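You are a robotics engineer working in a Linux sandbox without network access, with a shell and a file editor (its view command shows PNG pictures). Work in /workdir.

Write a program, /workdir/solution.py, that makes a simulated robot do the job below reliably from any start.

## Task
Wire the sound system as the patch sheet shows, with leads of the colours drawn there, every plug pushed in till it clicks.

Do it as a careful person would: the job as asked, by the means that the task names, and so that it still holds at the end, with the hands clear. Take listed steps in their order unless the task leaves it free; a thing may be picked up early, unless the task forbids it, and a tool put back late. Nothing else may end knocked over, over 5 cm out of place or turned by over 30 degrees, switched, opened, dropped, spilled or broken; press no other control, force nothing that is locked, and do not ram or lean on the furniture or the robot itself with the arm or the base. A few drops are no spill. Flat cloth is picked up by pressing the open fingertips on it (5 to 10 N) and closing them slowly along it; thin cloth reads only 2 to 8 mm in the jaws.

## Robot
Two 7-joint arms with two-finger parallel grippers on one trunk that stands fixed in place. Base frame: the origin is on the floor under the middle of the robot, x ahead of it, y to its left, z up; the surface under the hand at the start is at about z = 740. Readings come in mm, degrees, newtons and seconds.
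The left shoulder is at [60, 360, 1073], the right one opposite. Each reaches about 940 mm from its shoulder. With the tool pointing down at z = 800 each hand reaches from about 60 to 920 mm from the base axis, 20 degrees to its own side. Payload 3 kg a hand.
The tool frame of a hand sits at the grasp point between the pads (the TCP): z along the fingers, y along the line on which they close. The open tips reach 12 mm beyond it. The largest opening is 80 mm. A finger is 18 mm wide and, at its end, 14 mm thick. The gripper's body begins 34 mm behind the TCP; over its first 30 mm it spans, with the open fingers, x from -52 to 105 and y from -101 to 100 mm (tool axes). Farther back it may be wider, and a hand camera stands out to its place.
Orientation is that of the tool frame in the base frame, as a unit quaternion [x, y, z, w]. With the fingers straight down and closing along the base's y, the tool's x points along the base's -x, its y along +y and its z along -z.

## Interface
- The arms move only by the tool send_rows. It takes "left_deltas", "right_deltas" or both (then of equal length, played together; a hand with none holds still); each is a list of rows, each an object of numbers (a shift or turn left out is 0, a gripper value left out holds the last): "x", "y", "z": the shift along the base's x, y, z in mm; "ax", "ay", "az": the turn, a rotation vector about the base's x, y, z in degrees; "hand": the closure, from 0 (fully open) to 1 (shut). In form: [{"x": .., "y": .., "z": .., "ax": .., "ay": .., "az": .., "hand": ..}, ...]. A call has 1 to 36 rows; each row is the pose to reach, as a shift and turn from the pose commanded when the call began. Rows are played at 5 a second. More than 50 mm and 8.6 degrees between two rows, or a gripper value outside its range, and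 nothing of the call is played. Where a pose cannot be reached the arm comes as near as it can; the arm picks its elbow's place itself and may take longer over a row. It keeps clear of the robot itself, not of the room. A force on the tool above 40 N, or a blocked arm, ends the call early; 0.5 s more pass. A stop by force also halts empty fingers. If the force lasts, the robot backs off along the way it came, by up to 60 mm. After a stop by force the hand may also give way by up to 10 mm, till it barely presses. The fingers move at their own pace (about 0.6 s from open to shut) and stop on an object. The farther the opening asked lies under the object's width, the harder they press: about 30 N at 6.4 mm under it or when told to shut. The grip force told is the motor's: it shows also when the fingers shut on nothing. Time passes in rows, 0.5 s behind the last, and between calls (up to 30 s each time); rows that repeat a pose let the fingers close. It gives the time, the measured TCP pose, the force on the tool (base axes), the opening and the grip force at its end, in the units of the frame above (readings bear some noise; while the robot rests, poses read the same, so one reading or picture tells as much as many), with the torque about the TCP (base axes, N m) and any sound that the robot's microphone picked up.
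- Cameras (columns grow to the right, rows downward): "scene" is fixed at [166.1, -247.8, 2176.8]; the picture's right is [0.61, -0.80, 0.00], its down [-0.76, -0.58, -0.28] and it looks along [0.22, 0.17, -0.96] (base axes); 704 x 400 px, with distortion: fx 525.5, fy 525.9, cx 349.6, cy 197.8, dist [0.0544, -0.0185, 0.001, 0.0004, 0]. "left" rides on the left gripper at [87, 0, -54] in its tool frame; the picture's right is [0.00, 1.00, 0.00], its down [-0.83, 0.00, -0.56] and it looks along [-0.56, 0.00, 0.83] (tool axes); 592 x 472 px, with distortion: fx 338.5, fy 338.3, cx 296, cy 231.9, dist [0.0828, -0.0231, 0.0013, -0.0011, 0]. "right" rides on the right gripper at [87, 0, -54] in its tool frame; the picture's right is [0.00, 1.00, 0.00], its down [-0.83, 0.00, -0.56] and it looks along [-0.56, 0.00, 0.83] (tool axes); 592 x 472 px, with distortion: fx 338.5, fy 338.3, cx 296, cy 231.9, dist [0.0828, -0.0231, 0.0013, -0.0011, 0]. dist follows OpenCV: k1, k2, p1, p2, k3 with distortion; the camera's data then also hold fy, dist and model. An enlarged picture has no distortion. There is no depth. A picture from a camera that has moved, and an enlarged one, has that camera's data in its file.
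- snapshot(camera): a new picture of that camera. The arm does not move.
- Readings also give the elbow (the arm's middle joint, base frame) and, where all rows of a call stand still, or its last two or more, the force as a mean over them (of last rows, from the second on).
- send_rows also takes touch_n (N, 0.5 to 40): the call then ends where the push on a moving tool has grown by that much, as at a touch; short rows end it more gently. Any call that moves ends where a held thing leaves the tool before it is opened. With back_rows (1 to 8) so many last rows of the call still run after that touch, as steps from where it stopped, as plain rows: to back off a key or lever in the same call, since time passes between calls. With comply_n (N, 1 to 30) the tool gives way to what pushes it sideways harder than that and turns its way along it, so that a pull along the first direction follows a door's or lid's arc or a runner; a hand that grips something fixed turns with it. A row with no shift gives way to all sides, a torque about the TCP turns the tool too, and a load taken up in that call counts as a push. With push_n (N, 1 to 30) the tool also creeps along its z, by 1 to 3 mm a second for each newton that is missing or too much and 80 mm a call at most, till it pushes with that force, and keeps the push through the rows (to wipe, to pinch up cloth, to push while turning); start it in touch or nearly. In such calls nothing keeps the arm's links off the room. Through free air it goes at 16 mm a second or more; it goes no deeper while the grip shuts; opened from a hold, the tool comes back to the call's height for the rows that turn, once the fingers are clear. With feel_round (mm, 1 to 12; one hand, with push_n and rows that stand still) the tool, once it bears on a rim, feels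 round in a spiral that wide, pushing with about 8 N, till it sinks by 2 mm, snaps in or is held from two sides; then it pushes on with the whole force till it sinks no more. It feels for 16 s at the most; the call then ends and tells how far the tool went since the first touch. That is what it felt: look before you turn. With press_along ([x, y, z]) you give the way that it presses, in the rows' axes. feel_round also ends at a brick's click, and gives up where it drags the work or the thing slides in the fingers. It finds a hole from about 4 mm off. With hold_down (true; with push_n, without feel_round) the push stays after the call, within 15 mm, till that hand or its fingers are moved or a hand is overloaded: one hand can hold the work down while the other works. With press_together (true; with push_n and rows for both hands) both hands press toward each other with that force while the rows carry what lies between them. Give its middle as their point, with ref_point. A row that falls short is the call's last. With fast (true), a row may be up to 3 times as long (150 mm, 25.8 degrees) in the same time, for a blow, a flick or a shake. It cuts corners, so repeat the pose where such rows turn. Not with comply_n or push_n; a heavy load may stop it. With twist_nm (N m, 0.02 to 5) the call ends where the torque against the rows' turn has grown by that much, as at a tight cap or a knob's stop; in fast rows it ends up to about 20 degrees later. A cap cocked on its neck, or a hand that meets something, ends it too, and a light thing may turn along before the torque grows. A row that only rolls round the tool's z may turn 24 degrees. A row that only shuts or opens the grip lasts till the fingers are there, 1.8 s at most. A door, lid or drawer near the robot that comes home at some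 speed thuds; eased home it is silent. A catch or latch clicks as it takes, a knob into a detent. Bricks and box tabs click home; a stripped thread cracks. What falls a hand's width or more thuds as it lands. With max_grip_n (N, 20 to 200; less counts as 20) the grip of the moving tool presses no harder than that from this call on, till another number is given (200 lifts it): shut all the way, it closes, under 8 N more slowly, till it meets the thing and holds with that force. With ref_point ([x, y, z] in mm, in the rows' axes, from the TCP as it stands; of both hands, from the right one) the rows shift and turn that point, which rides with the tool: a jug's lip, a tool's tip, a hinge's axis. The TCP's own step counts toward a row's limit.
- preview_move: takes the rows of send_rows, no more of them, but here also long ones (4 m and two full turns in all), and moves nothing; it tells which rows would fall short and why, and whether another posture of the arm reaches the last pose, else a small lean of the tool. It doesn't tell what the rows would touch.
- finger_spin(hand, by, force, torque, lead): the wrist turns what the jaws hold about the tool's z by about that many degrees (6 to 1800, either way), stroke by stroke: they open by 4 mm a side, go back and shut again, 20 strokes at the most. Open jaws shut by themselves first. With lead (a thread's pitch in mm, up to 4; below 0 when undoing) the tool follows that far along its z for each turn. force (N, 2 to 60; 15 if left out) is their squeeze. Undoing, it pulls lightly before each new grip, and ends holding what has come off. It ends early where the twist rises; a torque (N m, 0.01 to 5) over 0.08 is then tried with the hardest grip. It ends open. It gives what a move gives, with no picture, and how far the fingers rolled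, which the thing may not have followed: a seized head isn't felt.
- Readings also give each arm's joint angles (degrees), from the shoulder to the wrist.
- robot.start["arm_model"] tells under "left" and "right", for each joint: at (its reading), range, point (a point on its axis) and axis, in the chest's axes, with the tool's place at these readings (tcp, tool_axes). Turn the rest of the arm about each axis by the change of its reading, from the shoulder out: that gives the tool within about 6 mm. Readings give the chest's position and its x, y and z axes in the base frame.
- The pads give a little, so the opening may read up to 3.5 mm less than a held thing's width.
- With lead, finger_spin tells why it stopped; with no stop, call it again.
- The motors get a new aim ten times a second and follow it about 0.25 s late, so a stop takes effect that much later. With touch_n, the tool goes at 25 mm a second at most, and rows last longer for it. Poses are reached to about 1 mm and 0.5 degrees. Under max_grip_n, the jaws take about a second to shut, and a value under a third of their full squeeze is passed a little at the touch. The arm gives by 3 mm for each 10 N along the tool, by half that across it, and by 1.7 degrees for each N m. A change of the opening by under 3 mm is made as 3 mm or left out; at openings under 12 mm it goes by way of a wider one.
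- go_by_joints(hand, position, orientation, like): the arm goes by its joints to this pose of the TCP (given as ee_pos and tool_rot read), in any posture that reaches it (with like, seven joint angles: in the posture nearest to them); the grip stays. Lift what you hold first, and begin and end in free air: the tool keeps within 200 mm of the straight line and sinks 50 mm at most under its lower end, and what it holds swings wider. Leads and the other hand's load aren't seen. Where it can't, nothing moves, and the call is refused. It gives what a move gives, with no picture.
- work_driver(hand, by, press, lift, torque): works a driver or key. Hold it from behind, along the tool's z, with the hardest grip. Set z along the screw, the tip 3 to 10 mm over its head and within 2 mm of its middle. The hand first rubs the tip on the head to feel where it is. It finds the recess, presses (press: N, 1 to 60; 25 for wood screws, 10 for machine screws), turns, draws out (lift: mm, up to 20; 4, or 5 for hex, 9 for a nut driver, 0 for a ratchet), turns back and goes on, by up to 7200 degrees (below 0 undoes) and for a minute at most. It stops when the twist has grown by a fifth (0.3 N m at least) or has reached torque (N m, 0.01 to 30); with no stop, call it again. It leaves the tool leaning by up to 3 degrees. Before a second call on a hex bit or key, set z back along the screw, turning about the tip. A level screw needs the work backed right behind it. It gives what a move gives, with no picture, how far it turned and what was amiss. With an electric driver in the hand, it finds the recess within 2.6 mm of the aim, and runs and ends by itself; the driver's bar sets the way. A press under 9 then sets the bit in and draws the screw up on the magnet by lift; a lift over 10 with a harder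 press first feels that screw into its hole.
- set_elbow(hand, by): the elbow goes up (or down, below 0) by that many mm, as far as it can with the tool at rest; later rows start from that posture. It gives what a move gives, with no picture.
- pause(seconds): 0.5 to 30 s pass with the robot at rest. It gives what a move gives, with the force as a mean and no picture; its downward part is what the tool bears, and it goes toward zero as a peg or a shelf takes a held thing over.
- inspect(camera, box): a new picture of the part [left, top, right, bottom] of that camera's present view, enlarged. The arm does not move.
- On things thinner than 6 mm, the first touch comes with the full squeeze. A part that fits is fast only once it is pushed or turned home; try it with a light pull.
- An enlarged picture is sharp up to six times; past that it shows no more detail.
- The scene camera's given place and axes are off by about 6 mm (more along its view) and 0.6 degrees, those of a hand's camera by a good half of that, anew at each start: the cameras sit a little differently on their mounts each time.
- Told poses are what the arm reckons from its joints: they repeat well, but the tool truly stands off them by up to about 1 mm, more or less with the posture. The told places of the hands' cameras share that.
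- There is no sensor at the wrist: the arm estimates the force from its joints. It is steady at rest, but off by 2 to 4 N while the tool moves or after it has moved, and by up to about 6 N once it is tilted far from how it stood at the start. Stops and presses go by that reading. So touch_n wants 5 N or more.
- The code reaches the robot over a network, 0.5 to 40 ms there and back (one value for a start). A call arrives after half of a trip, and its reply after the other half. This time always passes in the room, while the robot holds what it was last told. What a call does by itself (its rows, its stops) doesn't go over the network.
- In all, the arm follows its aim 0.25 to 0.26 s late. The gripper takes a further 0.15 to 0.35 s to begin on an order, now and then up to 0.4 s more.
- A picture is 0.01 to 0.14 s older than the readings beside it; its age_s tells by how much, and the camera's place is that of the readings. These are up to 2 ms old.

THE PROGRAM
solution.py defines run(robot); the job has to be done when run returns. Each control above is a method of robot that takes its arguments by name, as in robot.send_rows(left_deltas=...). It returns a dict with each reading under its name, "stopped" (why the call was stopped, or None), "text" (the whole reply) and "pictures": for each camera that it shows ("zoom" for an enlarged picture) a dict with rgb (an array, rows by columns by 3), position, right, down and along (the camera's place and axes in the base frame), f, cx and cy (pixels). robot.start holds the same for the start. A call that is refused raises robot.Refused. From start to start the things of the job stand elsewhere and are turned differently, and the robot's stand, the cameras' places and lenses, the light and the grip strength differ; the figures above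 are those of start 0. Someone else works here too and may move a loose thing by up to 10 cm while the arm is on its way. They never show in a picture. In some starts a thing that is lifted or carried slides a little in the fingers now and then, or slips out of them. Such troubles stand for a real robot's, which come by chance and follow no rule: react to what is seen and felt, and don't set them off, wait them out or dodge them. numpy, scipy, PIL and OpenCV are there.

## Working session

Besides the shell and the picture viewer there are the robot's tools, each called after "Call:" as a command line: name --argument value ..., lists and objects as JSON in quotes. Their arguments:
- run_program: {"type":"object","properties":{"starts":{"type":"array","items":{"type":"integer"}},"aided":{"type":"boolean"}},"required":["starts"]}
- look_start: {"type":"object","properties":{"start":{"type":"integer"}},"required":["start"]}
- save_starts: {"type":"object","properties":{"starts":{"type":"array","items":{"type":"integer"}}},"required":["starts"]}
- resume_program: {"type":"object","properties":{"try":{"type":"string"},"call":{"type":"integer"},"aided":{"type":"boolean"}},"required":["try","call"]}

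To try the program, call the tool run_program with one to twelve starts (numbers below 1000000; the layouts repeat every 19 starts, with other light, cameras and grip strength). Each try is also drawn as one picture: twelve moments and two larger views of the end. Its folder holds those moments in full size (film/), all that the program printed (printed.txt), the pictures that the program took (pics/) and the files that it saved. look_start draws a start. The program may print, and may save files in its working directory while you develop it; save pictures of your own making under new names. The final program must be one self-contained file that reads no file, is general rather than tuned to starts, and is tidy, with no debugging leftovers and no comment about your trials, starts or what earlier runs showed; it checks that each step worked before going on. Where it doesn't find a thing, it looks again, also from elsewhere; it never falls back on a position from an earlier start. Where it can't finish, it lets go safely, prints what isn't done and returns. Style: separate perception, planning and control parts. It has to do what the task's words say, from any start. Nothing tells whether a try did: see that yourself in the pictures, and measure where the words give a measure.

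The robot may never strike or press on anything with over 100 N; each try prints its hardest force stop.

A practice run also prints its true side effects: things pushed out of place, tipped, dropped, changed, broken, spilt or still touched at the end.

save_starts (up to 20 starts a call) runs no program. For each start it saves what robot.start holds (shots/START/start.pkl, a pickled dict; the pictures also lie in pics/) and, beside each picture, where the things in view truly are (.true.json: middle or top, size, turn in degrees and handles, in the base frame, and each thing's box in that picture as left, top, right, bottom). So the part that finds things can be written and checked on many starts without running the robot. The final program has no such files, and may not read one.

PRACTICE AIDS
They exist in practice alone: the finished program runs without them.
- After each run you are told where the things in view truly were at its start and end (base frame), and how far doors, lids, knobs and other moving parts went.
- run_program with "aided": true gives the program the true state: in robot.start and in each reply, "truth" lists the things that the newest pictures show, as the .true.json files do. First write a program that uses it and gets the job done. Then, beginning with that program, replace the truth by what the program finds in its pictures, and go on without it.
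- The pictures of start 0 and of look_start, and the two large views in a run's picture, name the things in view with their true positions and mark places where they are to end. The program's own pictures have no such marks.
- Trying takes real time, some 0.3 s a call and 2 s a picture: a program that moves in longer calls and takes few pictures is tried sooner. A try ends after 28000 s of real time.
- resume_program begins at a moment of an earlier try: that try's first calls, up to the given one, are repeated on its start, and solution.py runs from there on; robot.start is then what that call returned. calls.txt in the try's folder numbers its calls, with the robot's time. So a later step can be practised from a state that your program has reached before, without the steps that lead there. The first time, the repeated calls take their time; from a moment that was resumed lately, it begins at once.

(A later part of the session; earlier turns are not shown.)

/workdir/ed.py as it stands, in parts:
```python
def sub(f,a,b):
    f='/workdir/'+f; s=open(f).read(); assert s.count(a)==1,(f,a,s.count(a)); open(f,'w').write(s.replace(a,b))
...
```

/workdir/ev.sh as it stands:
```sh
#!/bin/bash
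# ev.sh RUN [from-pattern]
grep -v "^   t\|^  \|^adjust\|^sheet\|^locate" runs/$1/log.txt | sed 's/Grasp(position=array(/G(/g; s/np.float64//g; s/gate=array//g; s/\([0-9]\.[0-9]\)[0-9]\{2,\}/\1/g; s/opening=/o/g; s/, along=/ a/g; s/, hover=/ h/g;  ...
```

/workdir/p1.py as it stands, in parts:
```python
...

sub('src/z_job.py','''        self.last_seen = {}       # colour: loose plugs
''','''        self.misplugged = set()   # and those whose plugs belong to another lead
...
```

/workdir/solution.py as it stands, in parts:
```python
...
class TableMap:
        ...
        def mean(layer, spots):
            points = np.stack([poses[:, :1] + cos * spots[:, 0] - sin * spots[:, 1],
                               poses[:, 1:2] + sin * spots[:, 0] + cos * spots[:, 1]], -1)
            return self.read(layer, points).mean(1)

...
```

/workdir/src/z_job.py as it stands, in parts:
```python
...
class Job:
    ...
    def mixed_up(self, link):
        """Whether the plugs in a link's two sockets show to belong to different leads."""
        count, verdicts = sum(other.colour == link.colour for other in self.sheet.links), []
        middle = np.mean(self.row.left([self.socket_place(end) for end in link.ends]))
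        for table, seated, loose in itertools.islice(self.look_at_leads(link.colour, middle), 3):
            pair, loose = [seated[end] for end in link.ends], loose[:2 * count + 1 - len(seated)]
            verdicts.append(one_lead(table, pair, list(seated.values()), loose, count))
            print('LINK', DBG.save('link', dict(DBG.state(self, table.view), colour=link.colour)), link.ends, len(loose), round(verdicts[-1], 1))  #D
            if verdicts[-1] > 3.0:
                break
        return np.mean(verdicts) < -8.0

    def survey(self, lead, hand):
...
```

Call:
run_program --starts '[19,21,22,23,25,26,28,29,31,32]' --aided true

```text
start 19: the program ran to its end; ended at 871 s after 454 calls; force stops 0; side effects: none; picture: runs/044_start19/film.png
truly, at the start (base frame, mm): jack lead middle [399.0, 239.0, 745.0]; jack plug middle [544.0, 281.0, 748.0], turned -86.0 degrees; jack plug middle [530.0, 214.0, 748.0], turned -82.0 degrees; jack lead middle [378.0, 160.0, 745.0]; jack plug middle [510.0, 167.0, 748.0], turned -104.0 degrees; jack plug middle [517.0, 103.0, 748.0], turned -102.0 degrees; jack lead middle [444.0, -85.0, 743.0]; jack plug middle [554.0, 11.0, 748.0], turned -61.0 degrees; jack plug middle [580.0, -52.0, 748.0], turned -64.0 degrees; jack lead middle [419.0, -157.0, 746.0]; jack plug middle [553.0, -116.0, 748.0], turned -88.0 degrees; jack plug middle [562.0, -182.0, 748.0], turned -87.0 degrees; jack lead middle [350.0, -220.0, 745.0]; jack plug middle [492.0, -235.0, 748.0], turned -106.0 degrees; jack plug middle [469.0, -298.0, 748.0], turned -111.0 degrees; jack lead middle [428.0, -460.0, 743.0]
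truly, at the end (base frame, mm): jack lead middle [499.0, 188.0, 764.0]; jack plug middle [634.0, 250.0, 786.0], turned -90.0 degrees; jack plug middle [634.0, 127.0, 786.0], turned -90.0 degrees; jack lead middle [499.0, 142.0, 766.0]; jack plug middle [634.0, 205.0, 787.0], turned -90.0 degrees; jack plug middle [634.0, 82.0, 786.0], turned -90.0 degrees; jack lead middle [507.0, -68.0, 763.0]; jack plug middle [634.0, 37.0, 786.0], turned -90.0 degrees; jack plug middle [634.0, -174.0, 786.0], turned -90.0 degrees; jack lead middle [506.0, -116.0, 764.0]; jack plug middle [634.0, -8.0, 786.0], turned -90.0 degrees; jack plug middle [634.0, -219.0, 786.0], turned -90.0 degrees; jack lead middle [534.0, -221.0, 772.0]; jack plug middle [634.0, -53.0, 786.0], turned -90.0 degrees; jack plug middle [633.0, -390.0, 786.0], turned -90.0 degrees; jack lead middle [534.0, -266.0, 773.0]
All leads are wired.
SUMMARY {'STEP': 14, 'SCAN': 18, 'FETCH': 1, 'MISSED': 0, 'PUSH': 13, 'snap': 13, 'RESEAT': 1, 'SNAG': 0, 'TRACK': 0, 'pop': 1, 'thud': 0} real 1490

start 21: the program ran to its end; ended at 1172 s after 580 calls; force stops 0; side effects: none; picture: runs/044_start21/film.png
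truly, at the start (base frame, mm): jack lead middle [429.0, 434.0, 745.0]; jack plug middle [572.0, 467.0, 748.0], turned -89.0 degrees; jack plug middle [562.0, 404.0, 748.0], turned -87.0 degrees; jack lead middle [472.0, 352.0, 745.0]; jack plug middle [611.0, 357.0, 748.0], turned -104.0 degrees; jack plug middle [603.0, 288.0, 748.0], turned -101.0 degrees; jack lead middle [467.0, 226.0, 743.0]; jack plug middle [608.0, 204.0, 748.0], turned -113.0 degrees; jack plug middle [581.0, 141.0, 748.0], turned -113.0 degrees; jack lead middle [471.0, 58.0, 743.0]; jack plug middle [610.0, 28.0, 748.0], turned -116.0 degrees; jack plug middle [580.0, -33.0, 748.0], turned -116.0 degrees; jack lead middle [422.0, -118.0, 743.0]; jack plug middle [560.0, -82.0, 748.0], turned -89.0 degrees; jack plug middle [561.0, -150.0, 748.0], turned -89.0 degrees; jack lead middle [438.0, -303.0, 743.0]
truly, at the end (base frame, mm): jack lead middle [570.0, 327.0, 772.0]; jack plug middle [684.0, 400.0, 786.0], turned -90.0 degrees; jack plug middle [684.0, 278.0, 787.0], turned 89.0 degrees; jack lead middle [560.0, 289.0, 771.0]; jack plug middle [684.0, 233.0, 786.0], turned 89.0 degrees; jack lead middle [559.0, 41.0, 768.0]; jack plug middle [684.0, 142.0, 786.0], turned -90.0 degrees; jack plug middle [684.0, -69.0, 786.0], turned -91.0 degrees; jack lead middle [557.0, 82.0, 763.0]; jack plug middle [684.0, 187.0, 786.0], turned -90.0 degrees; jack plug middle [684.0, -24.0, 786.0], turned -90.0 degrees; jack lead middle [584.0, -71.0, 772.0]; jack plug middle [684.0, 97.0, 786.0], turned -90.0 degrees; jack plug middle [683.0, -240.0, 786.0], turned -90.0 degrees; jack lead middle [584.0, -116.0, 774.0]; jack plug middle [684.0, 52.0, 786.0], turned -90.0 degrees
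All leads are wired.
SUMMARY {'STEP': 19, 'SCAN': 19, 'FETCH': 6, 'MISSED': 0, 'PUSH': 13, 'snap': 13, 'RESEAT': 2, 'SNAG': 0, 'TRACK': 0, 'pop': 1, 'thud': 1} real 2045

start 22: the program ran to its end; ended at 1034 s after 526 calls; force stops 0; side effects: none; picture: runs/044_start22/film.png
truly, at the start (base frame, mm): jack lead middle [383.0, 365.0, 743.0]; jack plug middle [522.0, 392.0, 748.0], turned -93.0 degrees; jack plug middle [519.0, 324.0, 748.0], turned -93.0 degrees; jack lead middle [351.0, 130.0, 744.0]; jack plug middle [455.0, 226.0, 748.0], turned -61.0 degrees; jack plug middle [489.0, 167.0, 748.0], turned -61.0 degrees; jack lead middle [336.0, 86.0, 744.0]; jack plug middle [476.0, 117.0, 748.0], turned -87.0 degrees; jack plug middle [472.0, 49.0, 748.0], turned -92.0 degrees; jack lead middle [303.0, -105.0, 743.0]; jack plug middle [422.0, -27.0, 748.0], turned -70.0 degrees; jack plug middle [445.0, -91.0, 748.0], turned -70.0 degrees; jack lead middle [385.0, -191.0, 743.0]; jack plug middle [524.0, -161.0, 748.0], turned -92.0 degrees; jack plug middle [522.0, -229.0, 748.0], turned -92.0 degrees; jack lead middle [373.0, -309.0, 743.0]
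truly, at the end (base frame, mm): jack lead middle [449.0, 238.0, 765.0]; jack plug middle [584.0, 300.0, 786.0], turned -90.0 degrees; jack plug middle [584.0, 178.0, 786.0], turned -90.0 degrees; jack lead middle [449.0, 192.0, 764.0]; jack plug middle [584.0, 255.0, 786.0], turned -90.0 degrees; jack plug middle [584.0, 133.0, 786.0], turned -90.0 degrees; jack lead middle [458.0, -56.0, 763.0]; jack plug middle [584.0, 43.0, 786.0], turned -90.0 degrees; jack plug middle [584.0, -170.0, 786.0], turned -90.0 degrees; jack lead middle [457.0, -18.0, 762.0]; jack plug middle [584.0, 88.0, 786.0], turned -90.0 degrees; jack plug middle [584.0, -124.0, 786.0], turned -90.0 degrees; jack lead middle [476.0, -168.0, 769.0]; jack plug middle [584.0, -2.0, 786.0], turned -90.0 degrees; jack plug middle [565.0, -341.0, 786.0], turned -91.0 degrees; jack lead middle [476.0, -211.0, 771.0]
All leads are wired.
SUMMARY {'STEP': 17, 'SCAN': 17, 'FETCH': 4, 'MISSED': 0, 'PUSH': 13, 'snap': 13, 'RESEAT': 2, 'SNAG': 0, 'TRACK': 0, 'pop': 1, 'thud': 0} real 1906

start 23: the program ran to its end; ended at 1037 s after 525 calls; force stops 0; side effects: none; picture: runs/044_start23/film.png
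truly, at the start (base frame, mm): jack lead middle [389.0, 439.0, 743.0]; jack plug middle [531.0, 428.0, 748.0], turned -108.0 degrees; jack plug middle [510.0, 363.0, 748.0], turned -108.0 degrees; jack lead middle [358.0, 330.0, 743.0]; jack plug middle [491.0, 279.0, 748.0], turned -125.0 degrees; jack plug middle [452.0, 223.0, 748.0], turned -125.0 degrees; jack lead middle [337.0, 137.0, 745.0]; jack plug middle [477.0, 134.0, 748.0], turned -104.0 degrees; jack plug middle [465.0, 70.0, 748.0], turned -107.0 degrees; jack lead middle [396.0, 46.0, 743.0]; jack plug middle [529.0, -2.0, 748.0], turned -124.0 degrees; jack plug middle [494.0, -59.0, 748.0], turned -125.0 degrees; jack lead middle [339.0, -203.0, 745.0]; jack plug middle [452.0, -132.0, 748.0], turned -76.0 degrees; jack plug middle [492.0, -206.0, 748.0], turned -82.0 degrees; jack lead middle [315.0, -233.0, 744.0]
truly, at the end (base frame, mm): jack lead middle [449.0, 287.0, 766.0]; jack plug middle [584.0, 350.0, 787.0], turned -90.0 degrees; jack plug middle [584.0, 228.0, 786.0], turned -90.0 degrees; jack lead middle [449.0, 245.0, 764.0]; jack plug middle [584.0, 305.0, 786.0], turned -90.0 degrees; jack plug middle [584.0, 183.0, 786.0], turned -90.0 degrees; jack lead middle [456.0, 30.0, 765.0]; jack plug middle [584.0, 137.0, 786.0], turned -90.0 degrees; jack plug middle [584.0, -75.0, 786.0], turned -90.0 degrees; jack lead middle [457.0, -12.0, 763.0]; jack plug middle [584.0, 92.0, 786.0], turned -90.0 degrees; jack plug middle [584.0, -120.0, 786.0], turned -90.0 degrees; jack lead middle [484.0, -164.0, 777.0]; jack plug middle [584.0, 2.0, 787.0], turned -90.0 degrees; jack plug middle [584.0, -335.0, 787.0], turned -90.0 degrees; jack lead middle [496.0, -121.0, 771.0]
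All leads are wired.
SUMMARY {'STEP': 16, 'SCAN': 24, 'FETCH': 3, 'MISSED': 0, 'PUSH': 13, 'snap': 13, 'RESEAT': 1, 'SNAG': 0, 'TRACK': 0, 'pop': 1, 'thud': 0} real 1832

start 25: the program ran to its end; ended at 1001 s after 519 calls; force stops 0; side effects: none; picture: runs/044_start25/film.png
truly, at the start (base frame, mm): jack lead middle [284.0, 192.0, 743.0]; jack plug middle [424.0, 217.0, 748.0], turned -94.0 degrees; jack plug middle [420.0, 149.0, 748.0], turned -94.0 degrees; jack lead middle [393.0, 94.0, 743.0]; jack plug middle [530.0, 135.0, 748.0], turned -84.0 degrees; jack plug middle [533.0, 74.0, 748.0], turned -85.0 degrees; jack lead middle [365.0, 30.0, 745.0]; jack plug middle [511.0, 7.0, 748.0], turned -105.0 degrees; jack plug middle [477.0, -44.0, 748.0], turned -108.0 degrees; jack lead middle [329.0, -99.0, 743.0]; jack plug middle [472.0, -102.0, 748.0], turned -105.0 degrees; jack plug middle [454.0, -167.0, 748.0], turned -105.0 degrees; jack lead middle [332.0, -258.0, 743.0]; jack plug middle [474.0, -243.0, 748.0], turned -98.0 degrees; jack plug middle [464.0, -310.0, 748.0], turned -98.0 degrees; jack plug middle [505.0, -369.0, 748.0], turned -100.0 degrees
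truly, at the end (base frame, mm): jack lead middle [449.0, 143.0, 764.0]; jack plug middle [584.0, 211.0, 787.0], turned -90.0 degrees; jack plug middle [584.0, 82.0, 786.0], turned -90.0 degrees; jack lead middle [449.0, 193.0, 765.0]; jack plug middle [584.0, 256.0, 786.0], turned -90.0 degrees; jack plug middle [584.0, 127.0, 786.0], turned -90.0 degrees; jack lead middle [457.0, -103.0, 765.0]; jack plug middle [584.0, -8.0, 786.0], turned -90.0 degrees; jack plug middle [584.0, -220.0, 786.0], turned -90.0 degrees; jack lead middle [458.0, -81.0, 765.0]; jack plug middle [584.0, 37.0, 786.0], turned -89.0 degrees; jack plug middle [584.0, -175.0, 786.0], turned -90.0 degrees; jack lead middle [483.0, -264.0, 773.0]; jack plug middle [584.0, -98.0, 786.0], turned -90.0 degrees; jack plug middle [583.0, -435.0, 787.0], turned -90.0 degrees; jack lead middle [496.0, -222.0, 770.0]
All leads are wired.
SUMMARY {'STEP': 16, 'SCAN': 20, 'FETCH': 3, 'MISSED': 0, 'PUSH': 13, 'snap': 13, 'RESEAT': 2, 'SNAG': 0, 'TRACK': 1, 'pop': 1, 'thud': 0} real 1801

start 26: the program ran to its end; ended at 1057 s after 516 calls; force stops 0; side effects: none; picture: runs/044_start26/film.png
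truly, at the start (base frame, mm): jack lead middle [327.0, 319.0, 743.0]; jack plug middle [469.0, 306.0, 748.0], turned -109.0 degrees; jack plug middle [447.0, 242.0, 748.0], turned -109.0 degrees; jack lead middle [348.0, 88.0, 745.0]; jack plug middle [467.0, 170.0, 748.0], turned -66.0 degrees; jack plug middle [484.0, 113.0, 748.0], turned -66.0 degrees; jack lead middle [375.0, 18.0, 745.0]; jack plug middle [514.0, 52.0, 748.0], turned -86.0 degrees; jack plug middle [513.0, -4.0, 748.0], turned -88.0 degrees; jack lead middle [377.0, -118.0, 743.0]; jack plug middle [517.0, -91.0, 748.0], turned -93.0 degrees; jack plug middle [514.0, -159.0, 748.0], turned -93.0 degrees; jack lead middle [304.0, -318.0, 743.0]; jack plug middle [418.0, -232.0, 748.0], turned -67.0 degrees; jack plug middle [445.0, -294.0, 748.0], turned -67.0 degrees; jack lead middle [339.0, -418.0, 743.0]
truly, at the end (base frame, mm): jack lead middle [475.0, 177.0, 774.0]; jack plug middle [584.0, 83.0, 786.0], turned -91.0 degrees; jack plug middle [559.0, 239.0, 786.0], turned -103.0 degrees; jack lead middle [472.0, 195.0, 772.0]; jack plug middle [569.0, 283.0, 786.0], turned -102.0 degrees; jack plug middle [584.0, 128.0, 787.0], turned -91.0 degrees; jack lead middle [457.0, -66.0, 764.0]; jack plug middle [584.0, 38.0, 786.0], turned -90.0 degrees; jack plug middle [584.0, -174.0, 786.0], turned -91.0 degrees; jack lead middle [457.0, -114.0, 762.0]; jack plug middle [584.0, -7.0, 786.0], turned -90.0 degrees; jack plug middle [584.0, -219.0, 786.0], turned -90.0 degrees; jack lead middle [509.0, -222.0, 785.0]; jack plug middle [583.0, -390.0, 786.0], turned -91.0 degrees; jack plug middle [584.0, -53.0, 786.0], turned -89.0 degrees; jack lead middle [485.0, -266.0, 773.0]
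All leads are wired.
SUMMARY {'STEP': 17, 'SCAN': 17, 'FETCH': 4, 'MISSED': 0, 'PUSH': 13, 'snap': 13, 'RESEAT': 1, 'SNAG': 1, 'TRACK': 2, 'pop': 1, 'thud': 0} real 1873

start 28: the program ran to its end; ended at 827 s after 434 calls; force stops 0; side effects: none; picture: runs/044_start28/film.png
truly, at the start (base frame, mm): jack lead middle [483.0, 349.0, 743.0]; jack plug middle [621.0, 384.0, 748.0], turned -89.0 degrees; jack plug middle [622.0, 316.0, 748.0], turned -89.0 degrees; jack lead middle [478.0, 151.0, 743.0]; jack plug middle [604.0, 216.0, 748.0], turned -77.0 degrees; jack plug middle [621.0, 149.0, 748.0], turned -78.0 degrees; jack lead middle [458.0, 95.0, 746.0]; jack plug middle [605.0, 90.0, 748.0], turned -99.0 degrees; jack plug middle [578.0, 31.0, 748.0], turned -103.0 degrees; jack lead middle [462.0, -29.0, 743.0]; jack plug middle [604.0, -37.0, 748.0], turned -107.0 degrees; jack plug middle [584.0, -102.0, 748.0], turned -107.0 degrees; jack lead middle [455.0, -268.0, 745.0]; jack plug middle [593.0, -212.0, 748.0], turned -79.0 degrees; jack plug middle [589.0, -278.0, 748.0], turned -79.0 degrees; jack lead middle [441.0, -348.0, 745.0]
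truly, at the end (base frame, mm): jack lead middle [548.0, 240.0, 765.0]; jack plug middle [684.0, 308.0, 786.0], turned -89.0 degrees; jack plug middle [680.0, 175.0, 786.0], turned -89.0 degrees; jack lead middle [548.0, 196.0, 764.0]; jack plug middle [684.0, 263.0, 786.0], turned -90.0 degrees; jack plug middle [681.0, 130.0, 786.0], turned -89.0 degrees; jack lead middle [561.0, -42.0, 767.0]; jack plug middle [682.0, 85.0, 786.0], turned -89.0 degrees; jack plug middle [684.0, -169.0, 786.0], turned -91.0 degrees; jack lead middle [551.0, -44.0, 762.0]; jack plug middle [682.0, 40.0, 786.0], turned -89.0 degrees; jack plug middle [684.0, -124.0, 786.0], turned -90.0 degrees; jack lead middle [586.0, -187.0, 772.0]; jack plug middle [682.0, -6.0, 786.0], turned -88.0 degrees; jack plug middle [683.0, -340.0, 786.0], turned -90.0 degrees; jack lead middle [582.0, -217.0, 774.0]
All leads are wired.
SUMMARY {'STEP': 14, 'SCAN': 18, 'FETCH': 2, 'MISSED': 0, 'PUSH': 12, 'snap': 12, 'RESEAT': 0, 'SNAG': 2, 'TRACK': 2, 'pop': 0, 'thud': 0} real 1516

start 29: the program ran to its end; ended at 1076 s after 545 calls; force stops 0; side effects: none; picture: runs/044_start29/film.png
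truly, at the start (base frame, mm): jack lead middle [292.0, 435.0, 743.0]; jack plug middle [424.0, 490.0, 748.0], turned -81.0 degrees; jack plug middle [434.0, 423.0, 748.0], turned -81.0 degrees; jack lead middle [344.0, 298.0, 743.0]; jack plug middle [478.0, 350.0, 748.0], turned -82.0 degrees; jack plug middle [484.0, 287.0, 748.0], turned -81.0 degrees; jack lead middle [364.0, 210.0, 743.0]; jack plug middle [502.0, 240.0, 748.0], turned -91.0 degrees; jack plug middle [503.0, 176.0, 748.0], turned -92.0 degrees; jack lead middle [355.0, 104.0, 743.0]; jack plug middle [495.0, 76.0, 748.0], turned -115.0 degrees; jack plug middle [466.0, 14.0, 748.0], turned -115.0 degrees; jack lead middle [359.0, -69.0, 745.0]; jack plug middle [506.0, -49.0, 748.0], turned -95.0 degrees; jack plug middle [488.0, -114.0, 748.0], turned -94.0 degrees; jack lead middle [320.0, -147.0, 745.0]
truly, at the end (base frame, mm): jack lead middle [449.0, 356.0, 766.0]; jack plug middle [583.0, 414.0, 786.0], turned -88.0 degrees; jack plug middle [584.0, 283.0, 786.0], turned -90.0 degrees; jack lead middle [450.0, 374.0, 764.0]; jack plug middle [581.0, 458.0, 786.0], turned -87.0 degrees; jack plug middle [584.0, 327.0, 786.0], turned -90.0 degrees; jack lead middle [459.0, 101.0, 764.0]; jack plug middle [584.0, 193.0, 786.0], turned -90.0 degrees; jack plug middle [584.0, -20.0, 786.0], turned -91.0 degrees; jack lead middle [458.0, 121.0, 764.0]; jack plug middle [584.0, 237.0, 786.0], turned -90.0 degrees; jack plug middle [584.0, 25.0, 786.0], turned -90.0 degrees; jack lead middle [483.0, -23.0, 770.0]; jack plug middle [584.0, 147.0, 786.0], turned -89.0 degrees; jack plug middle [583.0, -190.0, 786.0], turned -90.0 degrees; jack lead middle [485.0, -66.0, 772.0]
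All leads are wired.
SUMMARY {'STEP': 17, 'SCAN': 25, 'FETCH': 4, 'MISSED': 0, 'PUSH': 13, 'snap': 13, 'RESEAT': 1, 'SNAG': 0, 'TRACK': 0, 'pop': 1, 'thud': 0} real 1956

start 31: the program ran to its end; ended at 1095 s after 549 calls; force stops 0; side effects: none; picture: runs/044_start31/film.png
truly, at the start (base frame, mm): jack lead middle [383.0, 409.0, 743.0]; jack plug middle [525.0, 407.0, 748.0], turned -105.0 degrees; jack plug middle [508.0, 341.0, 748.0], turned -105.0 degrees; jack lead middle [337.0, 174.0, 743.0]; jack plug middle [478.0, 195.0, 748.0], turned -95.0 degrees; jack plug middle [472.0, 128.0, 748.0], turned -95.0 degrees; jack lead middle [348.0, 40.0, 743.0]; jack plug middle [487.0, 68.0, 748.0], turned -93.0 degrees; jack plug middle [484.0, 0.0, 748.0], turned -93.0 degrees; jack lead middle [346.0, -139.0, 743.0]; jack plug middle [474.0, -77.0, 748.0], turned -78.0 degrees; jack plug middle [488.0, -144.0, 748.0], turned -78.0 degrees; jack lead middle [363.0, -307.0, 743.0]; jack plug middle [466.0, -208.0, 748.0], turned -59.0 degrees; jack plug middle [500.0, -268.0, 748.0], turned -60.0 degrees; jack lead middle [308.0, -384.0, 745.0]
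truly, at the end (base frame, mm): jack lead middle [490.0, 193.0, 777.0]; jack plug middle [584.0, 300.0, 786.0], turned -90.0 degrees; jack plug middle [584.0, 178.0, 787.0], turned -90.0 degrees; jack lead middle [449.0, 193.0, 764.0]; jack plug middle [584.0, 255.0, 786.0], turned -90.0 degrees; jack plug middle [584.0, 133.0, 786.0], turned -90.0 degrees; jack lead middle [457.0, -17.0, 763.0]; jack plug middle [584.0, 88.0, 786.0], turned -90.0 degrees; jack plug middle [584.0, -124.0, 786.0], turned -90.0 degrees; jack lead middle [457.0, -63.0, 764.0]; jack plug middle [584.0, 43.0, 786.0], turned -90.0 degrees; jack plug middle [584.0, -169.0, 786.0], turned -90.0 degrees; jack lead middle [484.0, -170.0, 771.0]; jack plug middle [584.0, -3.0, 786.0], turned -89.0 degrees; jack plug middle [584.0, -340.0, 786.0], turned -90.0 degrees; jack lead middle [486.0, -220.0, 774.0]
All leads are wired.
SUMMARY {'STEP': 18, 'SCAN': 18, 'FETCH': 5, 'MISSED': 0, 'PUSH': 13, 'snap': 13, 'RESEAT': 1, 'SNAG': 0, 'TRACK': 0, 'pop': 1, 'thud': 0} real 1944

start 32: the program ran to its end; ended at 1313 s after 640 calls; force stops 1, the hardest at 40 N; side effects: none; picture: runs/044_start32/film.png
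truly, at the start (base frame, mm): jack lead middle [477.0, 344.0, 743.0]; jack plug middle [617.0, 371.0, 748.0], turned -93.0 degrees; jack plug middle [613.0, 303.0, 748.0], turned -93.0 degrees; jack lead middle [440.0, 168.0, 743.0]; jack plug middle [571.0, 224.0, 748.0], turned -81.0 degrees; jack plug middle [582.0, 157.0, 748.0], turned -81.0 degrees; jack lead middle [444.0, -29.0, 745.0]; jack plug middle [548.0, 69.0, 748.0], turned -60.0 degrees; jack plug middle [582.0, 8.0, 748.0], turned -62.0 degrees; jack lead middle [427.0, -23.0, 746.0]; jack plug middle [571.0, -69.0, 748.0], turned -119.0 degrees; jack plug middle [520.0, -120.0, 748.0], turned -121.0 degrees; jack lead middle [455.0, -232.0, 743.0]; jack plug middle [586.0, -179.0, 748.0], turned -82.0 degrees; jack plug middle [598.0, -246.0, 748.0], turned -82.0 degrees; jack lead middle [359.0, -248.0, 744.0]
truly, at the end (base frame, mm): jack lead middle [549.0, 238.0, 765.0]; jack plug middle [684.0, 300.0, 787.0], turned -90.0 degrees; jack plug middle [684.0, 177.0, 786.0], turned -90.0 degrees; jack lead middle [549.0, 193.0, 764.0]; jack plug middle [684.0, 255.0, 786.0], turned -90.0 degrees; jack plug middle [684.0, 132.0, 786.0], turned -90.0 degrees; jack lead middle [557.0, -62.0, 763.0]; jack plug middle [684.0, 42.0, 786.0], turned -90.0 degrees; jack plug middle [683.0, -169.0, 786.0], turned -90.0 degrees; jack lead middle [583.0, -17.0, 772.0]; jack plug middle [684.0, -124.0, 786.0], turned -91.0 degrees; jack plug middle [684.0, 87.0, 786.0], turned -89.0 degrees; jack lead middle [587.0, -218.0, 774.0]; jack plug middle [684.0, -48.0, 786.0], turned -89.0 degrees; jack plug middle [677.0, -393.0, 786.0], turned -88.0 degrees; jack lead middle [584.0, -179.0, 772.0]
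All leads are wired.
SUMMARY {'STEP': 24, 'SCAN': 21, 'FETCH': 7, 'MISSED': 0, 'PUSH': 14, 'snap': 13, 'RESEAT': 1, 'SNAG': 0, 'TRACK': 0, 'pop': 1, 'thud': 0} real 2272
```

```bash
cd /workdir; for s in 19 21 22 23 25 26 28 29 31 32; do echo "$s: $(grep -E '^(FAULT plan|FAULT skip|LINK|START|SNAG|TRACK|RESEAT)' runs/044_start$s/log.txt | sed -E 's/^LINK [0-9]+ \(\(([0-9]), ([0-9])\), \(([0-9]), ([0-9])\)\) ([0-9]) /L\1\2-\3\4:/; s/^(SNAG|TRACK|RESEAT).*/\1/' | tr '\n' ' ')"; done; ./ev.sh 044_start26 200 | head -48
```

```text
19: FAULT plan {1} set() L01-10:41.1 L02-11:10.0 L13-21:-52.6 L13-21:-5.0 L13-21:-44.5 START OVER [(1, 3)] RESEAT L13-21:15.9 L12-20:10.8 L14-31:47.4 L15-32:0.1 L15-32:14.6 
21: FAULT plan {0} set() L02-11:-51.9 L02-11:-41.3 L02-11:-18.4 START OVER [(1, 1)] RESEAT L02-11:34.1 RESEAT L01-10:0.7 L01-10:-13.8 L01-10:-1.4 L12-20:39.6 L13-21:4.6 L14-31:46.3 L15-32:-0.1 L15-32:13.6 
22: FAULT plan {1} set() L02-11:49.2 L01-10:8.2 L13-21:-26.5 L13-21:-25.4 L13-21:-30.8 START OVER [(1, 3)] RESEAT L13-21:20.0 RESEAT L12-20:4.7 L14-31:35.0 L15-32:-0.1 L15-32:-1.2 L15-32:-1.2 
23: FAULT plan {2} set() L02-11:51.4 L01-10:6.4 L13-21:50.0 L12-20:3.0 L14-31:-40.7 L14-31:-36.6 L14-31:-26.5 START OVER [(1, 4)] RESEAT L14-31:35.1 L15-32:1.0 L15-32:-1.0 L15-32:-1.6 
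25: FAULT plan {2} set() TRACK L01-10:10.6 L02-11:8.1 L13-21:24.8 RESEAT L12-20:-0.6 L12-20:-0.6 L12-20:-0.8 L14-31:-51.7 L14-31:-21.1 L14-31:-45.8 START OVER [(1, 4)] RESEAT L14-31:49.6 L15-32:1.9 L15-32:0.3 L15-32:-1.5 
26: FAULT plan {0} set() L02-11:-41.8 L02-11:-31.2 L02-11:-33.7 START OVER [(1, 1)] RESEAT L02-11:37.9 SNAG TRACK L01-10:0.7 L01-10:2.2 L01-10:0.0 L13-21:24.2 L12-20:6.2 L14-31:50.1 L15-32:11.9 TRACK 
28: FAULT plan {1} {1} TRACK L02-11:51.0 L01-10:8.2 FAULT skipped check L13-21:2.8 L13-21:0.5 L13-21:0.6 L14-31:29.3 SNAG SNAG L15-32:-1.4 L15-32:-2.3 L15-32:-1.8 TRACK 
29: FAULT plan {2} set() L01-10:12.8 L02-11:0.1 L02-11:-0.5 L02-11:-0.1 L13-21:22.8 L12-20:-0.2 L12-20:-0.7 L12-20:-0.4 L14-31:-23.5 L14-31:-43.5 L14-31:-26.0 START OVER [(1, 4)] RESEAT L14-31:39.6 L15-32:-0.1 L15-32:-1.0 L15-32:-1.0 
31: FAULT plan {2} set() L02-11:51.4 L01-10:11.7 L13-21:35.1 L12-20:6.3 L14-31:-46.2 L14-31:-19.4 L14-31:-44.9 START OVER [(1, 4)] RESEAT L14-31:41.1 L15-32:13.1 
32: FAULT plan {1} set() L02-11:51.6 L01-10:9.4 L13-21:-19.5 L13-21:-8.5 L13-21:-17.5 START OVER [(1, 3)] RESEAT L13-21:51.1 L12-20:1.7 L12-20:-1.3 L12-20:0.4 L15-32:41.2 L14-31:-1.4 L14-31:-2.1 L14-31:-2.0 
DEPTH 350.0
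FAULT plan {0} set()
SCAN 1 0 [] [(456, 164, 25, 1.78), (435, 245, -18, 1.75), (473, 107, 25, 1.75), (456, 309, -18, 1.71)] -> [([0, 2], 3.9, 420), ([1, 3], 2.7, 416)] 20.0
STEP 0 (1, 1) left [473. 107. 746.] 25 0.33 stuck 0
CLOSE 2 [([484.0, 113.0, 748.0], -66.0, 89)]
GRASP 0 True [2.3 1.1 0. ] -2 1.68 0 G([473.26, 107.31, 754.5 ] y23.1 t12, o28 a-2 h0.0, ([0., 0., 0.]))
HELD 3 [-1.7  0.2  0.1] {'size': [16.0, 16.0, 74.0], 'yaw': -90.0, 'tilt': 89, 'foot_top_z': [776.0, 795.0]}
SEEN [-2.5 -1.2  0.1 -1. ] 3.38 False
PUSH (1, 1) True True [3.5 1.  0.3] [-0.    0.48  0.15]
SCAN 4 0 [(1, 1)] [(592, 69, 0, 1.0), (488, 195, 30, 1.8), (458, 308, -19, 1.79), (436, 244, -19, 1.76)] -> [([1, 0], 3.5, 432), ([3, 2], 2.8, 416)] 20.0
FAULT wrong plug
STEP 0 (0, 2) left [436. 244. 746.] -19 0.74 stuck 0
CLOSE 5 [([447.0, 242.0, 748.0], -109.0, 90)]
GRASP 0 True [0.6 0.  0. ] 0 1.74 0 G([435.15, 244.37, 754.5 ] y-19.2 t12, o28 a-2 h0.0, ([0., 0., 0.]))
HELD 6 [-2.6  0.6 -0.1] {'size': [16.0, 16.0, 74.0], 'yaw': -90.0, 'tilt': 90, 'foot_top_z': [778.0, 794.0]}
SEEN [-2.5 -1.  -0.6  0.5] 3.51 False
PUSH (0, 2) True True [ 3.9 -0.3  0.2] [-0.    0.31  0.27]
UNWIND left [52.4, -7.0, -26.0, 124.0, 8.1, 84.7, 25.0] 147.8 [ 431.2  142.6 1069.4]
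LINK 7 ((0, 2), (1, 1)) 2 -41.8
LINK 8 ((0, 2), (1, 1)) 2 -31.2
LINK 9 ((0, 2), (1, 1)) 2 -33.7
START OVER [(1, 1)]
RESEAT (1, 1) 0.3 True False [-0.3  0.3 -0.4]
UNWIND left [49.0, -8.9, -24.7, 126.0, 6.8, 84.6, 23.3] 192.6 [ 430.1  164.6 1069.1]
SCAN 10 0 [(0, 2)] [(592, 208, 0, 1.0), (473, 79, 10, 1.77), (488, 323, 32, 1.77), (461, 175, 24, 1.65)] -> [([2, 0], 3.6, 436), ([1, 3], 4.0, 416)] 20.0
STEP 0 (1, 1) left [488. 323. 746.] 32 0.42 stuck 0
CLOSE 11 [([496.0, 330.0, 748.0], -58.0, 90)]
GRASP 0 True [-0.9 -0.1  0. ] 1 1.66 0 G([485.18, 321.53, 754.5 ] y32.8 t12, o28 a-2 h0.0, ([0., 0., 0.]))
HELD 12 [-0.4  0.1  0.2] {'size': [16.0, 16.0, 74.0], 'yaw': -90.0, 'tilt': 90, 'foot_top_z': [777.0, 796.0]}
SEEN [-1.  -1.  -0.7  0. ] 3.41 False
PUSH (1, 1) True True [0.9 0.6 0.6] [0.   0.62 0.59]
LINK 13 ((0, 2), (1, 1)) 2 37.9
SCAN 14 0 [] [(461, 173, 25, 1.69), (474, 79, 13, 1.58)] -> [([1, 0], 4.0, 416)] 20.0
STEP 0 (1, 0) left [474.  79. 746.] 13 0.25 stuck 0
CLOSE 15 [([484.0, 83.0, 748.0], -80.0, 88)]
GRASP 17 True [0.4 0.8 0. ] -4 1.43 7 G([472.27,  79.87, 754.5 ] y16.1 t12, o23 a-2 h18.0, ([-19.7 , -18.22,  -0.  ]))
FETCH (G([515.7 ,  86.91, 754.2 ] y9.1 t4.0, o14.0 a42.0 h(11.7), ([-4.8 , 29.61,  0.  ])), 'to', array([476., 267., 757.]), 'lift', 10, 'cost', 90, 'turn', 0, array([407., 255.]))
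SNAG [454.6 264.7 866.9] [1.9, -1.3, -2.7] [ 16.06 -10.99 -22.83]
SCAN 16 0 [] [(415, 268, 32, 1.7), (446, 248, 41, 1.39)] -> [([0, 1], 4.2, 420)] 20.0
STEP 0 (1, 0) left [446. 248. 746.] 41 0.5 stuck 1
CLOSE 17 [([453.0, 256.0, 748.0], -50.0, 90)]
GRASP 27 True [-0.6  0.1  0. ] -1 1.6 -7 G([447.03, 249.39, 754.5 ] y33.0 t12, o23 a2 h18.0, ([ -8.56, -19.87,  -0.  ]))
FETCH (G([368.39, 168.83, 757.  ] y52.0 t4.0, o14.0 a-109.0 h0.0, ([0., 0., 0.])), 'to', array([368., 329., 780.]), 'lift', 13, 'cost', 36, 'turn', 0, array([422., 355.]))
TRACK 0 (array([-15.2 ,  37.66,   0.  ]), (-16.0))
SEATS {(0, 2): [0.4, -1.2], (1, 1): [0.2, -1.0]}
UNWIND left [45.3, -15.2, -30.7, 130.9, -0.4, 86.2, 17.3] 363.2 [ 429.5  258.6 1068.9]
SCAN 20 0 [] [(453, 395, 48, 1.77), (417, 392, 30, 1.77)] -> [([0, 1], 4.2, 420)] 20.0
STEP 0 (0, 1) left [417. 392. 746.] 30 0.93 stuck 2
```

```bash
cd /workdir; python3 rp.py 044_start26 14 15 16 17 20 044_start28 $(grep -E "^LINK" runs/044_start28/log.txt | sed -n 3p | cut -d' ' -f2); awk '/^CLOSE 15/,/^TRACK/' runs/044_start26/log.txt | sed 's/ j\[[^]]*\]//; s/ r\[[^]]*\]//' | cut -c1-200 | grep -v "^GRASP\|^CLOSE"
```

```text
FETCH (Grasp(position=array([515.7 ,  86.91, 754.2 ]), yaw=9.199999999999989, tilt=4.0, opening=14.0, along=42.0, hover=np.float64(11.700000000000045), gate=array([-4.8 , 29.61,  0.  ])), 'to', array(
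   t264.6 l n6 [510.9 116.5 872. ] e[ 0.3 -0.3 -0.7] F[-1.1, 0.7, -0.9] w0.0  
   t265.6 l n2 [510.9 116.5 814.7] e[ 1.2 -0.2 -0.1] F[-0.4, -1.3, 0.0] w0.0  
   t268.7 l n13 [510.9 116.5 764.7] e[ 0.2  0.1 -0.9] F[-0.7, -0.3, -0.5] w0.0 {'touch_n': 9.0} 
   t270.4 l n6 [515.7  86.9 764.7] e[ 0.5  2.  -0.9] F[-1.8, 5.5, 0.5] w0.0 {'touch_n': 12.0} 
   t272.0 l n1 [515.7  86.9 764.7] e[-0.   2.6 -1.6] F[-2.0, 2.6, 0.4] w13.6  
   t273.5 l n5 [515.7  86.9 754.2] e[0.3 0.4 0. ] F[-1.3, 2.0, 1.1] w13.7 {'touch_n': 9.0} 
   t274.6 l n1 [515.7  86.9 754.2] e[-0.1  0.3 -0.6] F[-1.1, -0.6, 0.8] w5.0  
   t282.4 l n36 [478.8 252.3 763.2] e[ 1.  -1.2 -0.2] F[1.2, -2.9, 0.9] w5.0 {'touch_n': 12.0} 
   t283.5 l n3 [475.6 266.9 763.2] e[ 1.1 -1.1 -0.6] F[0.3, -4.1, 0.2] w5.0 {'touch_n': 12.0} 
   t284.9 l n4 [475.6 266.9 756.6] e[ 1.  -1.5  0.2] F[2.9, -3.9, 0.3] w5.0 {'touch_n': 9.0} 
   t286.1 l n1 [476.6 265.4 756.8] e[ 1.  -1.8  0.1] F[3.1, -3.3, 1.5] w31.4  
   t289.1 l n7 [464.6 265.4 816.8] e[ 1.  -1.5 -1.7] F[3.7, -5.3, -0.8] w31.4 {'touch_n': 7.0} 
   t292.1 l n19 [429.  265.4 995. ] e[  25.6   -0.7 -128.1] F[1.9, -1.3, -2.7] w50.2 {'touch_n': 7.0} ["stopped in row 7 (left hand): the force on the tool changed by as much as was asked; the command
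SNAG [454.6 264.7 866.9] [1.9, -1.3, -2.7] [ 16.06 -10.99 -22.83]
   t294.0 l n5 [470.7 253.7 844.1] e[-0.6  0.6  1. ] F[1.5, 0.6, 0.0] w80.0 {'touch_n': 7.0} 
   t297.0 l n12 [470.7 253.7 844.1] e[-0.3  0.8 -0.2] F[-0.8, -1.1, -1.1] w80.0 {'touch_n': 7.0} 
   t298.7 l n5 [470.7 253.7 844.1] e[0.2 0.6 0.6] F[1.9, -0.4, 0.9] w80.0  
   t301.6 l n12 [470.7 253.7 844.1] e[0.2 0.2 0.8] F[-0.3, -0.6, -1.9] w80.0 {'touch_n': 7.0} 
   t303.2 l n5 [470.7 253.7 844.1] e[0.  0.5 1. ] F[-0.6, 0.0, -0.8] w80.0  
   t309.9 l n16 [440.5 253.7 995. ] e[-0.1  0.5  0. ] F[1.8, -2.0, -0.4] w50.0 {'touch_n': 7.0} 
   free (0, 0.06961813569068909)
   t311.4 l n5 [ 430.2  126.1 1069.1] e[-0.4  0.4  0.2] F[0.5, 1.3, -1.5] w80.0  
SCAN 16 0 [] [(415, 268, 32, 1.7), (446, 248, 41, 1.39)] -> [([0, 1], 4.2, 420)] 20.0
STEP 0 (1, 0) left [446. 248. 746.] 41 0.5 stuck 1
   t315.2 l n8 [354.7 160.1 957.8] e[0.  1.  0.7] F[0.6, -1.2, -0.4] w80.0  
   t318.5 l n13 [354.6 290.1 957.8] e[0.4 1.  0.2] F[2.0, 0.3, 0.5] w80.0  
   t320.7 l n8 [441.7 225.2 975.9] e[-0.1  0.4  0.4] F[1.2, 0.1, -1.6] w80.0  
FETCH (Grasp(position=array([368.39, 168.83, 757.  ]), yaw=52.05149807314399, tilt=4.0, opening=14.0, along=-109.0, hover=0.0, gate=array([0., 0., 0.])), 'to', array([368., 329., 780.]), 'lift', 13, '
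   t326.1 l n9 [368.4 168.8 872. ] e[0.6 0.7 0.3] F[-0.4, 0.1, -0.1] w14.5  
   t327.0 l n2 [368.4 168.8 807. ] e[-0.6  0.7  0.3] F[1.0, -1.8, -0.2] w14.5  
   t330.1 l n13 [368.4 168.8 757. ] e[-0.1  0.3  0.2] F[1.5, -1.0, 0.8] w14.5 {'touch_n': 9.0} 
   t331.3 l n1 [368.4 168.8 757. ] e[-0.1  0.3  0.2] F[1.5, -1.0, 0.9] w4.2  
   t338.6 l n34 [368.3 328.8 766. ] e[0.3 1.1 0.4] F[-1.6, 0.0, -0.8] w4.2 {'touch_n': 12.0} 
   t340.5 l n7 [368.3 328.8 780. ] e[0.5 0.5 0.6] F[-0.8, -1.9, -2.3] w4.2 {'touch_n': 9.0} 
   t341.8 l n1 [368.8 329.3 780.6] e[ 0.1 -0.1  0. ] F[-0.8, -1.7, -2.1] w32.2  
   t344.7 l n6 [368.8 329.3 840.6] e[-0.1  0.7  0.7] F[0.3, 0.4, -1.5] w32.2 {'touch_n': 7.0} 
   t351.4 l n16 [368.8 329.3 995. ] e[-0.5  0.4  0.5] F[0.8, -0.1, -1.0] w50.2 {'touch_n': 7.0} 
   free (0, 0.07583342492580414)
   t353.8 l n9 [567.  249.  986.9] e[ 0.1 -0.   0.2] F[1.4, 0.1, 0.1] w80.0  
   top 0.96
TRACK 0 (array([-15.2 ,  37.66,   0.  ]), np.float64(-16.0))
```

View /workdir/v/m.png

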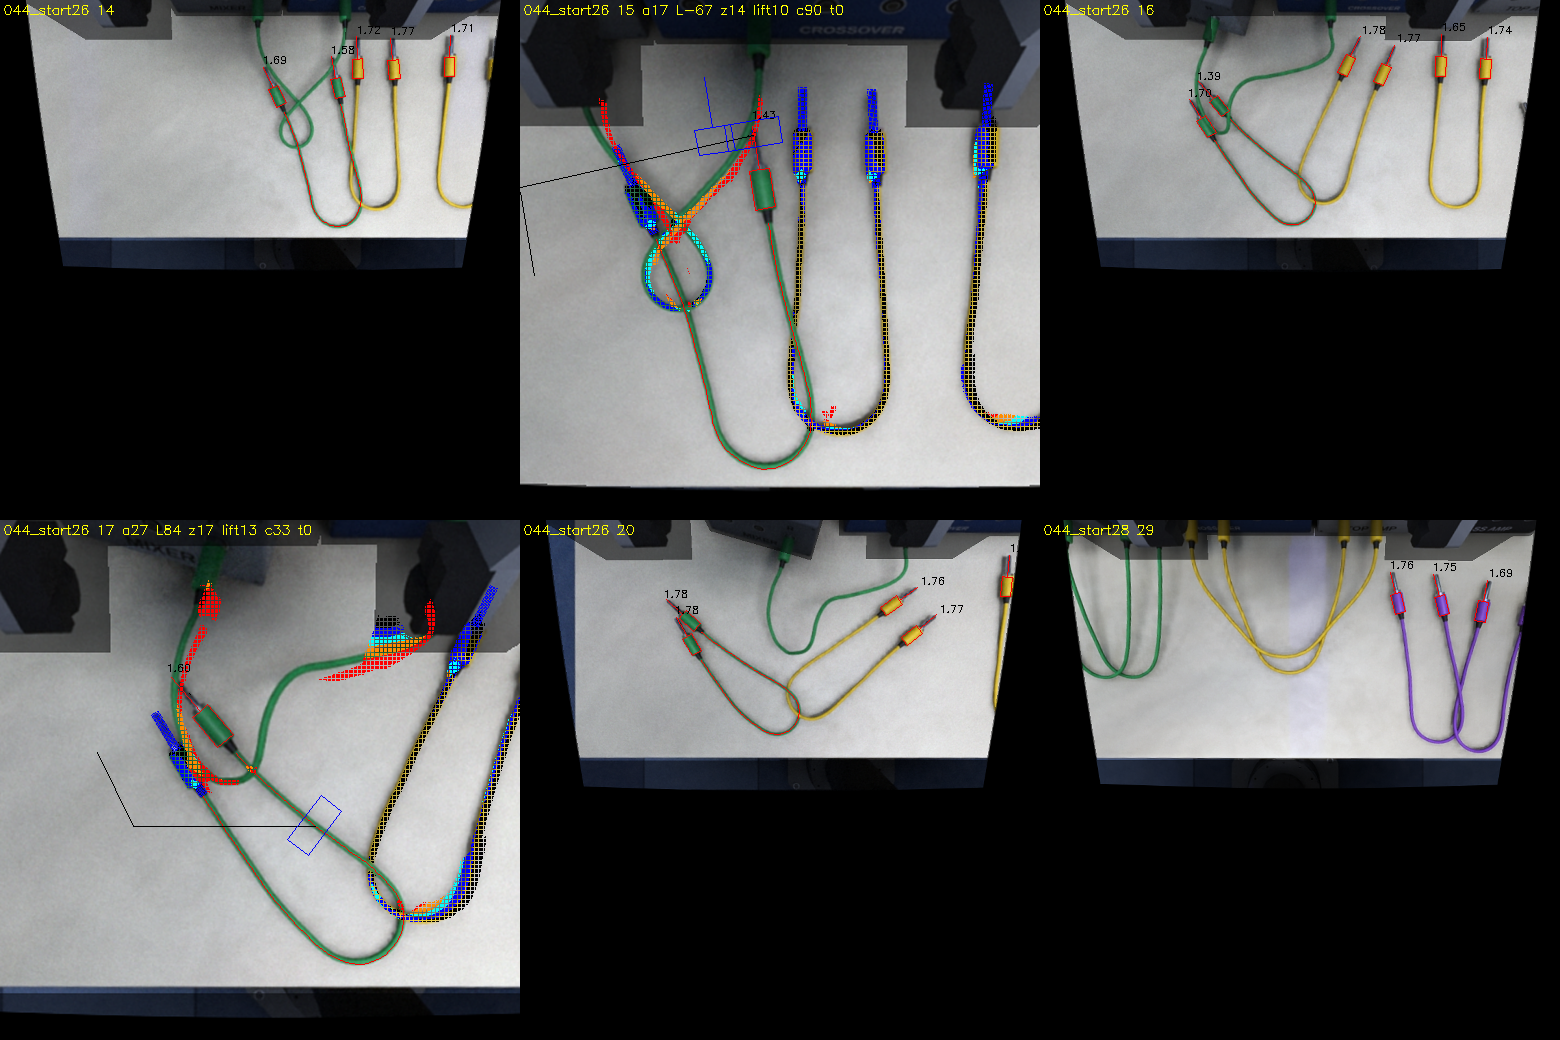

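```bash
cd /workdir; python3 - <<'E'
from ed import *
sub('src/z_job.py','''            if verdicts[-1] > 3.0:
                break
        return np.mean(verdicts) < -8.0
''','''            if min(verdicts) > 3.0:
                break
        return np.median(verdicts) < -8.0
''')
E
cp -r src src_v10; python3 build.py final; cp solution.py final_v10.py; python3 -m py_compile solution.py; wc -l solution.py; awk 'length>120' solution.py; grep -n -E "DBG|#D|print\(|open\(|truth|\.stat\b|pickle" solution.py; python3 -m pyflakes solution.py 2>&1 | head; sed -n 1,60p solution.py
```

```text
2013 solution.py
2013:    print("Not done: " + "; ".join(undone) if undone else "All leads are wired.")
python3.13: No module named pyflakes
"""Wires the sound system as its patch sheet shows.

Perception reads the sheet and finds the sockets, the plugs and the cords with the hand cameras.
Planning picks the next plug and a grasp that meets nothing else. Control picks the plug up, pushes
it in till it clicks and checks each step. Lengths are in mm and angles in degrees, in the base
frame unless said otherwise.
"""
import contextlib
import itertools
from dataclasses import dataclass, field, replace

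import cv2
import numpy as np
from scipy import ndimage, optimize
from scipy.spatial import cKDTree
from scipy.spatial.transform import Rotation

HANDS = ("left", "right")
UP = np.array([0.0, 0.0, 1.0])
TABLE_Z = 740.0
CAMERA_IN_TOOL = np.array([87.0, 0.0, -54.0])
CAMERA_LEAN = 34.0            # between the hand camera's line of sight and the fingers
FINGER_DEPTH = 100.0          # how far the fingertips are before that camera
FULL_OPENING = 80.0

UNIT_HEIGHT = 87.0
SOCKET_HEIGHT = 46.0
SOCKET_PITCH = 45.0
UNIT_MARGIN = 34.0            # from a unit's outer socket to its side

BARREL_RADIUS = 8.0
BARREL_HALF = 15.0            # places on a plug are counted from the barrel's middle, toward the tip
SHOULDER_AT = 19.0
TIP_AT = 49.0
BOOT_END_AT = -25.0
BEVEL = 0.7                   # of the barrel's rims
BOOT_RADIUS = 4.2
PIN_RADIUS = 3.2
CORD_RADIUS = 2.5
CORD_LENGTH = 418.0
LYING_HEIGHT = 6.5            # at which plugs and cords on the table are mapped


# ----------------------------------------------------------------------------------------------
# Geometry
# ----------------------------------------------------------------------------------------------

def unit(vector):
    vector = np.asarray(vector, float)
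    return vector / max(np.linalg.norm(vector), 1e-9)


def heading(yaw):
    """The level direction at this angle from the base's x."""
    return np.array([np.cos(np.radians(yaw)), np.sin(np.radians(yaw)), 0.0])


def yaw_of(vector):
    return float(np.degrees(np.arctan2(vector[1], vector[0])))
```

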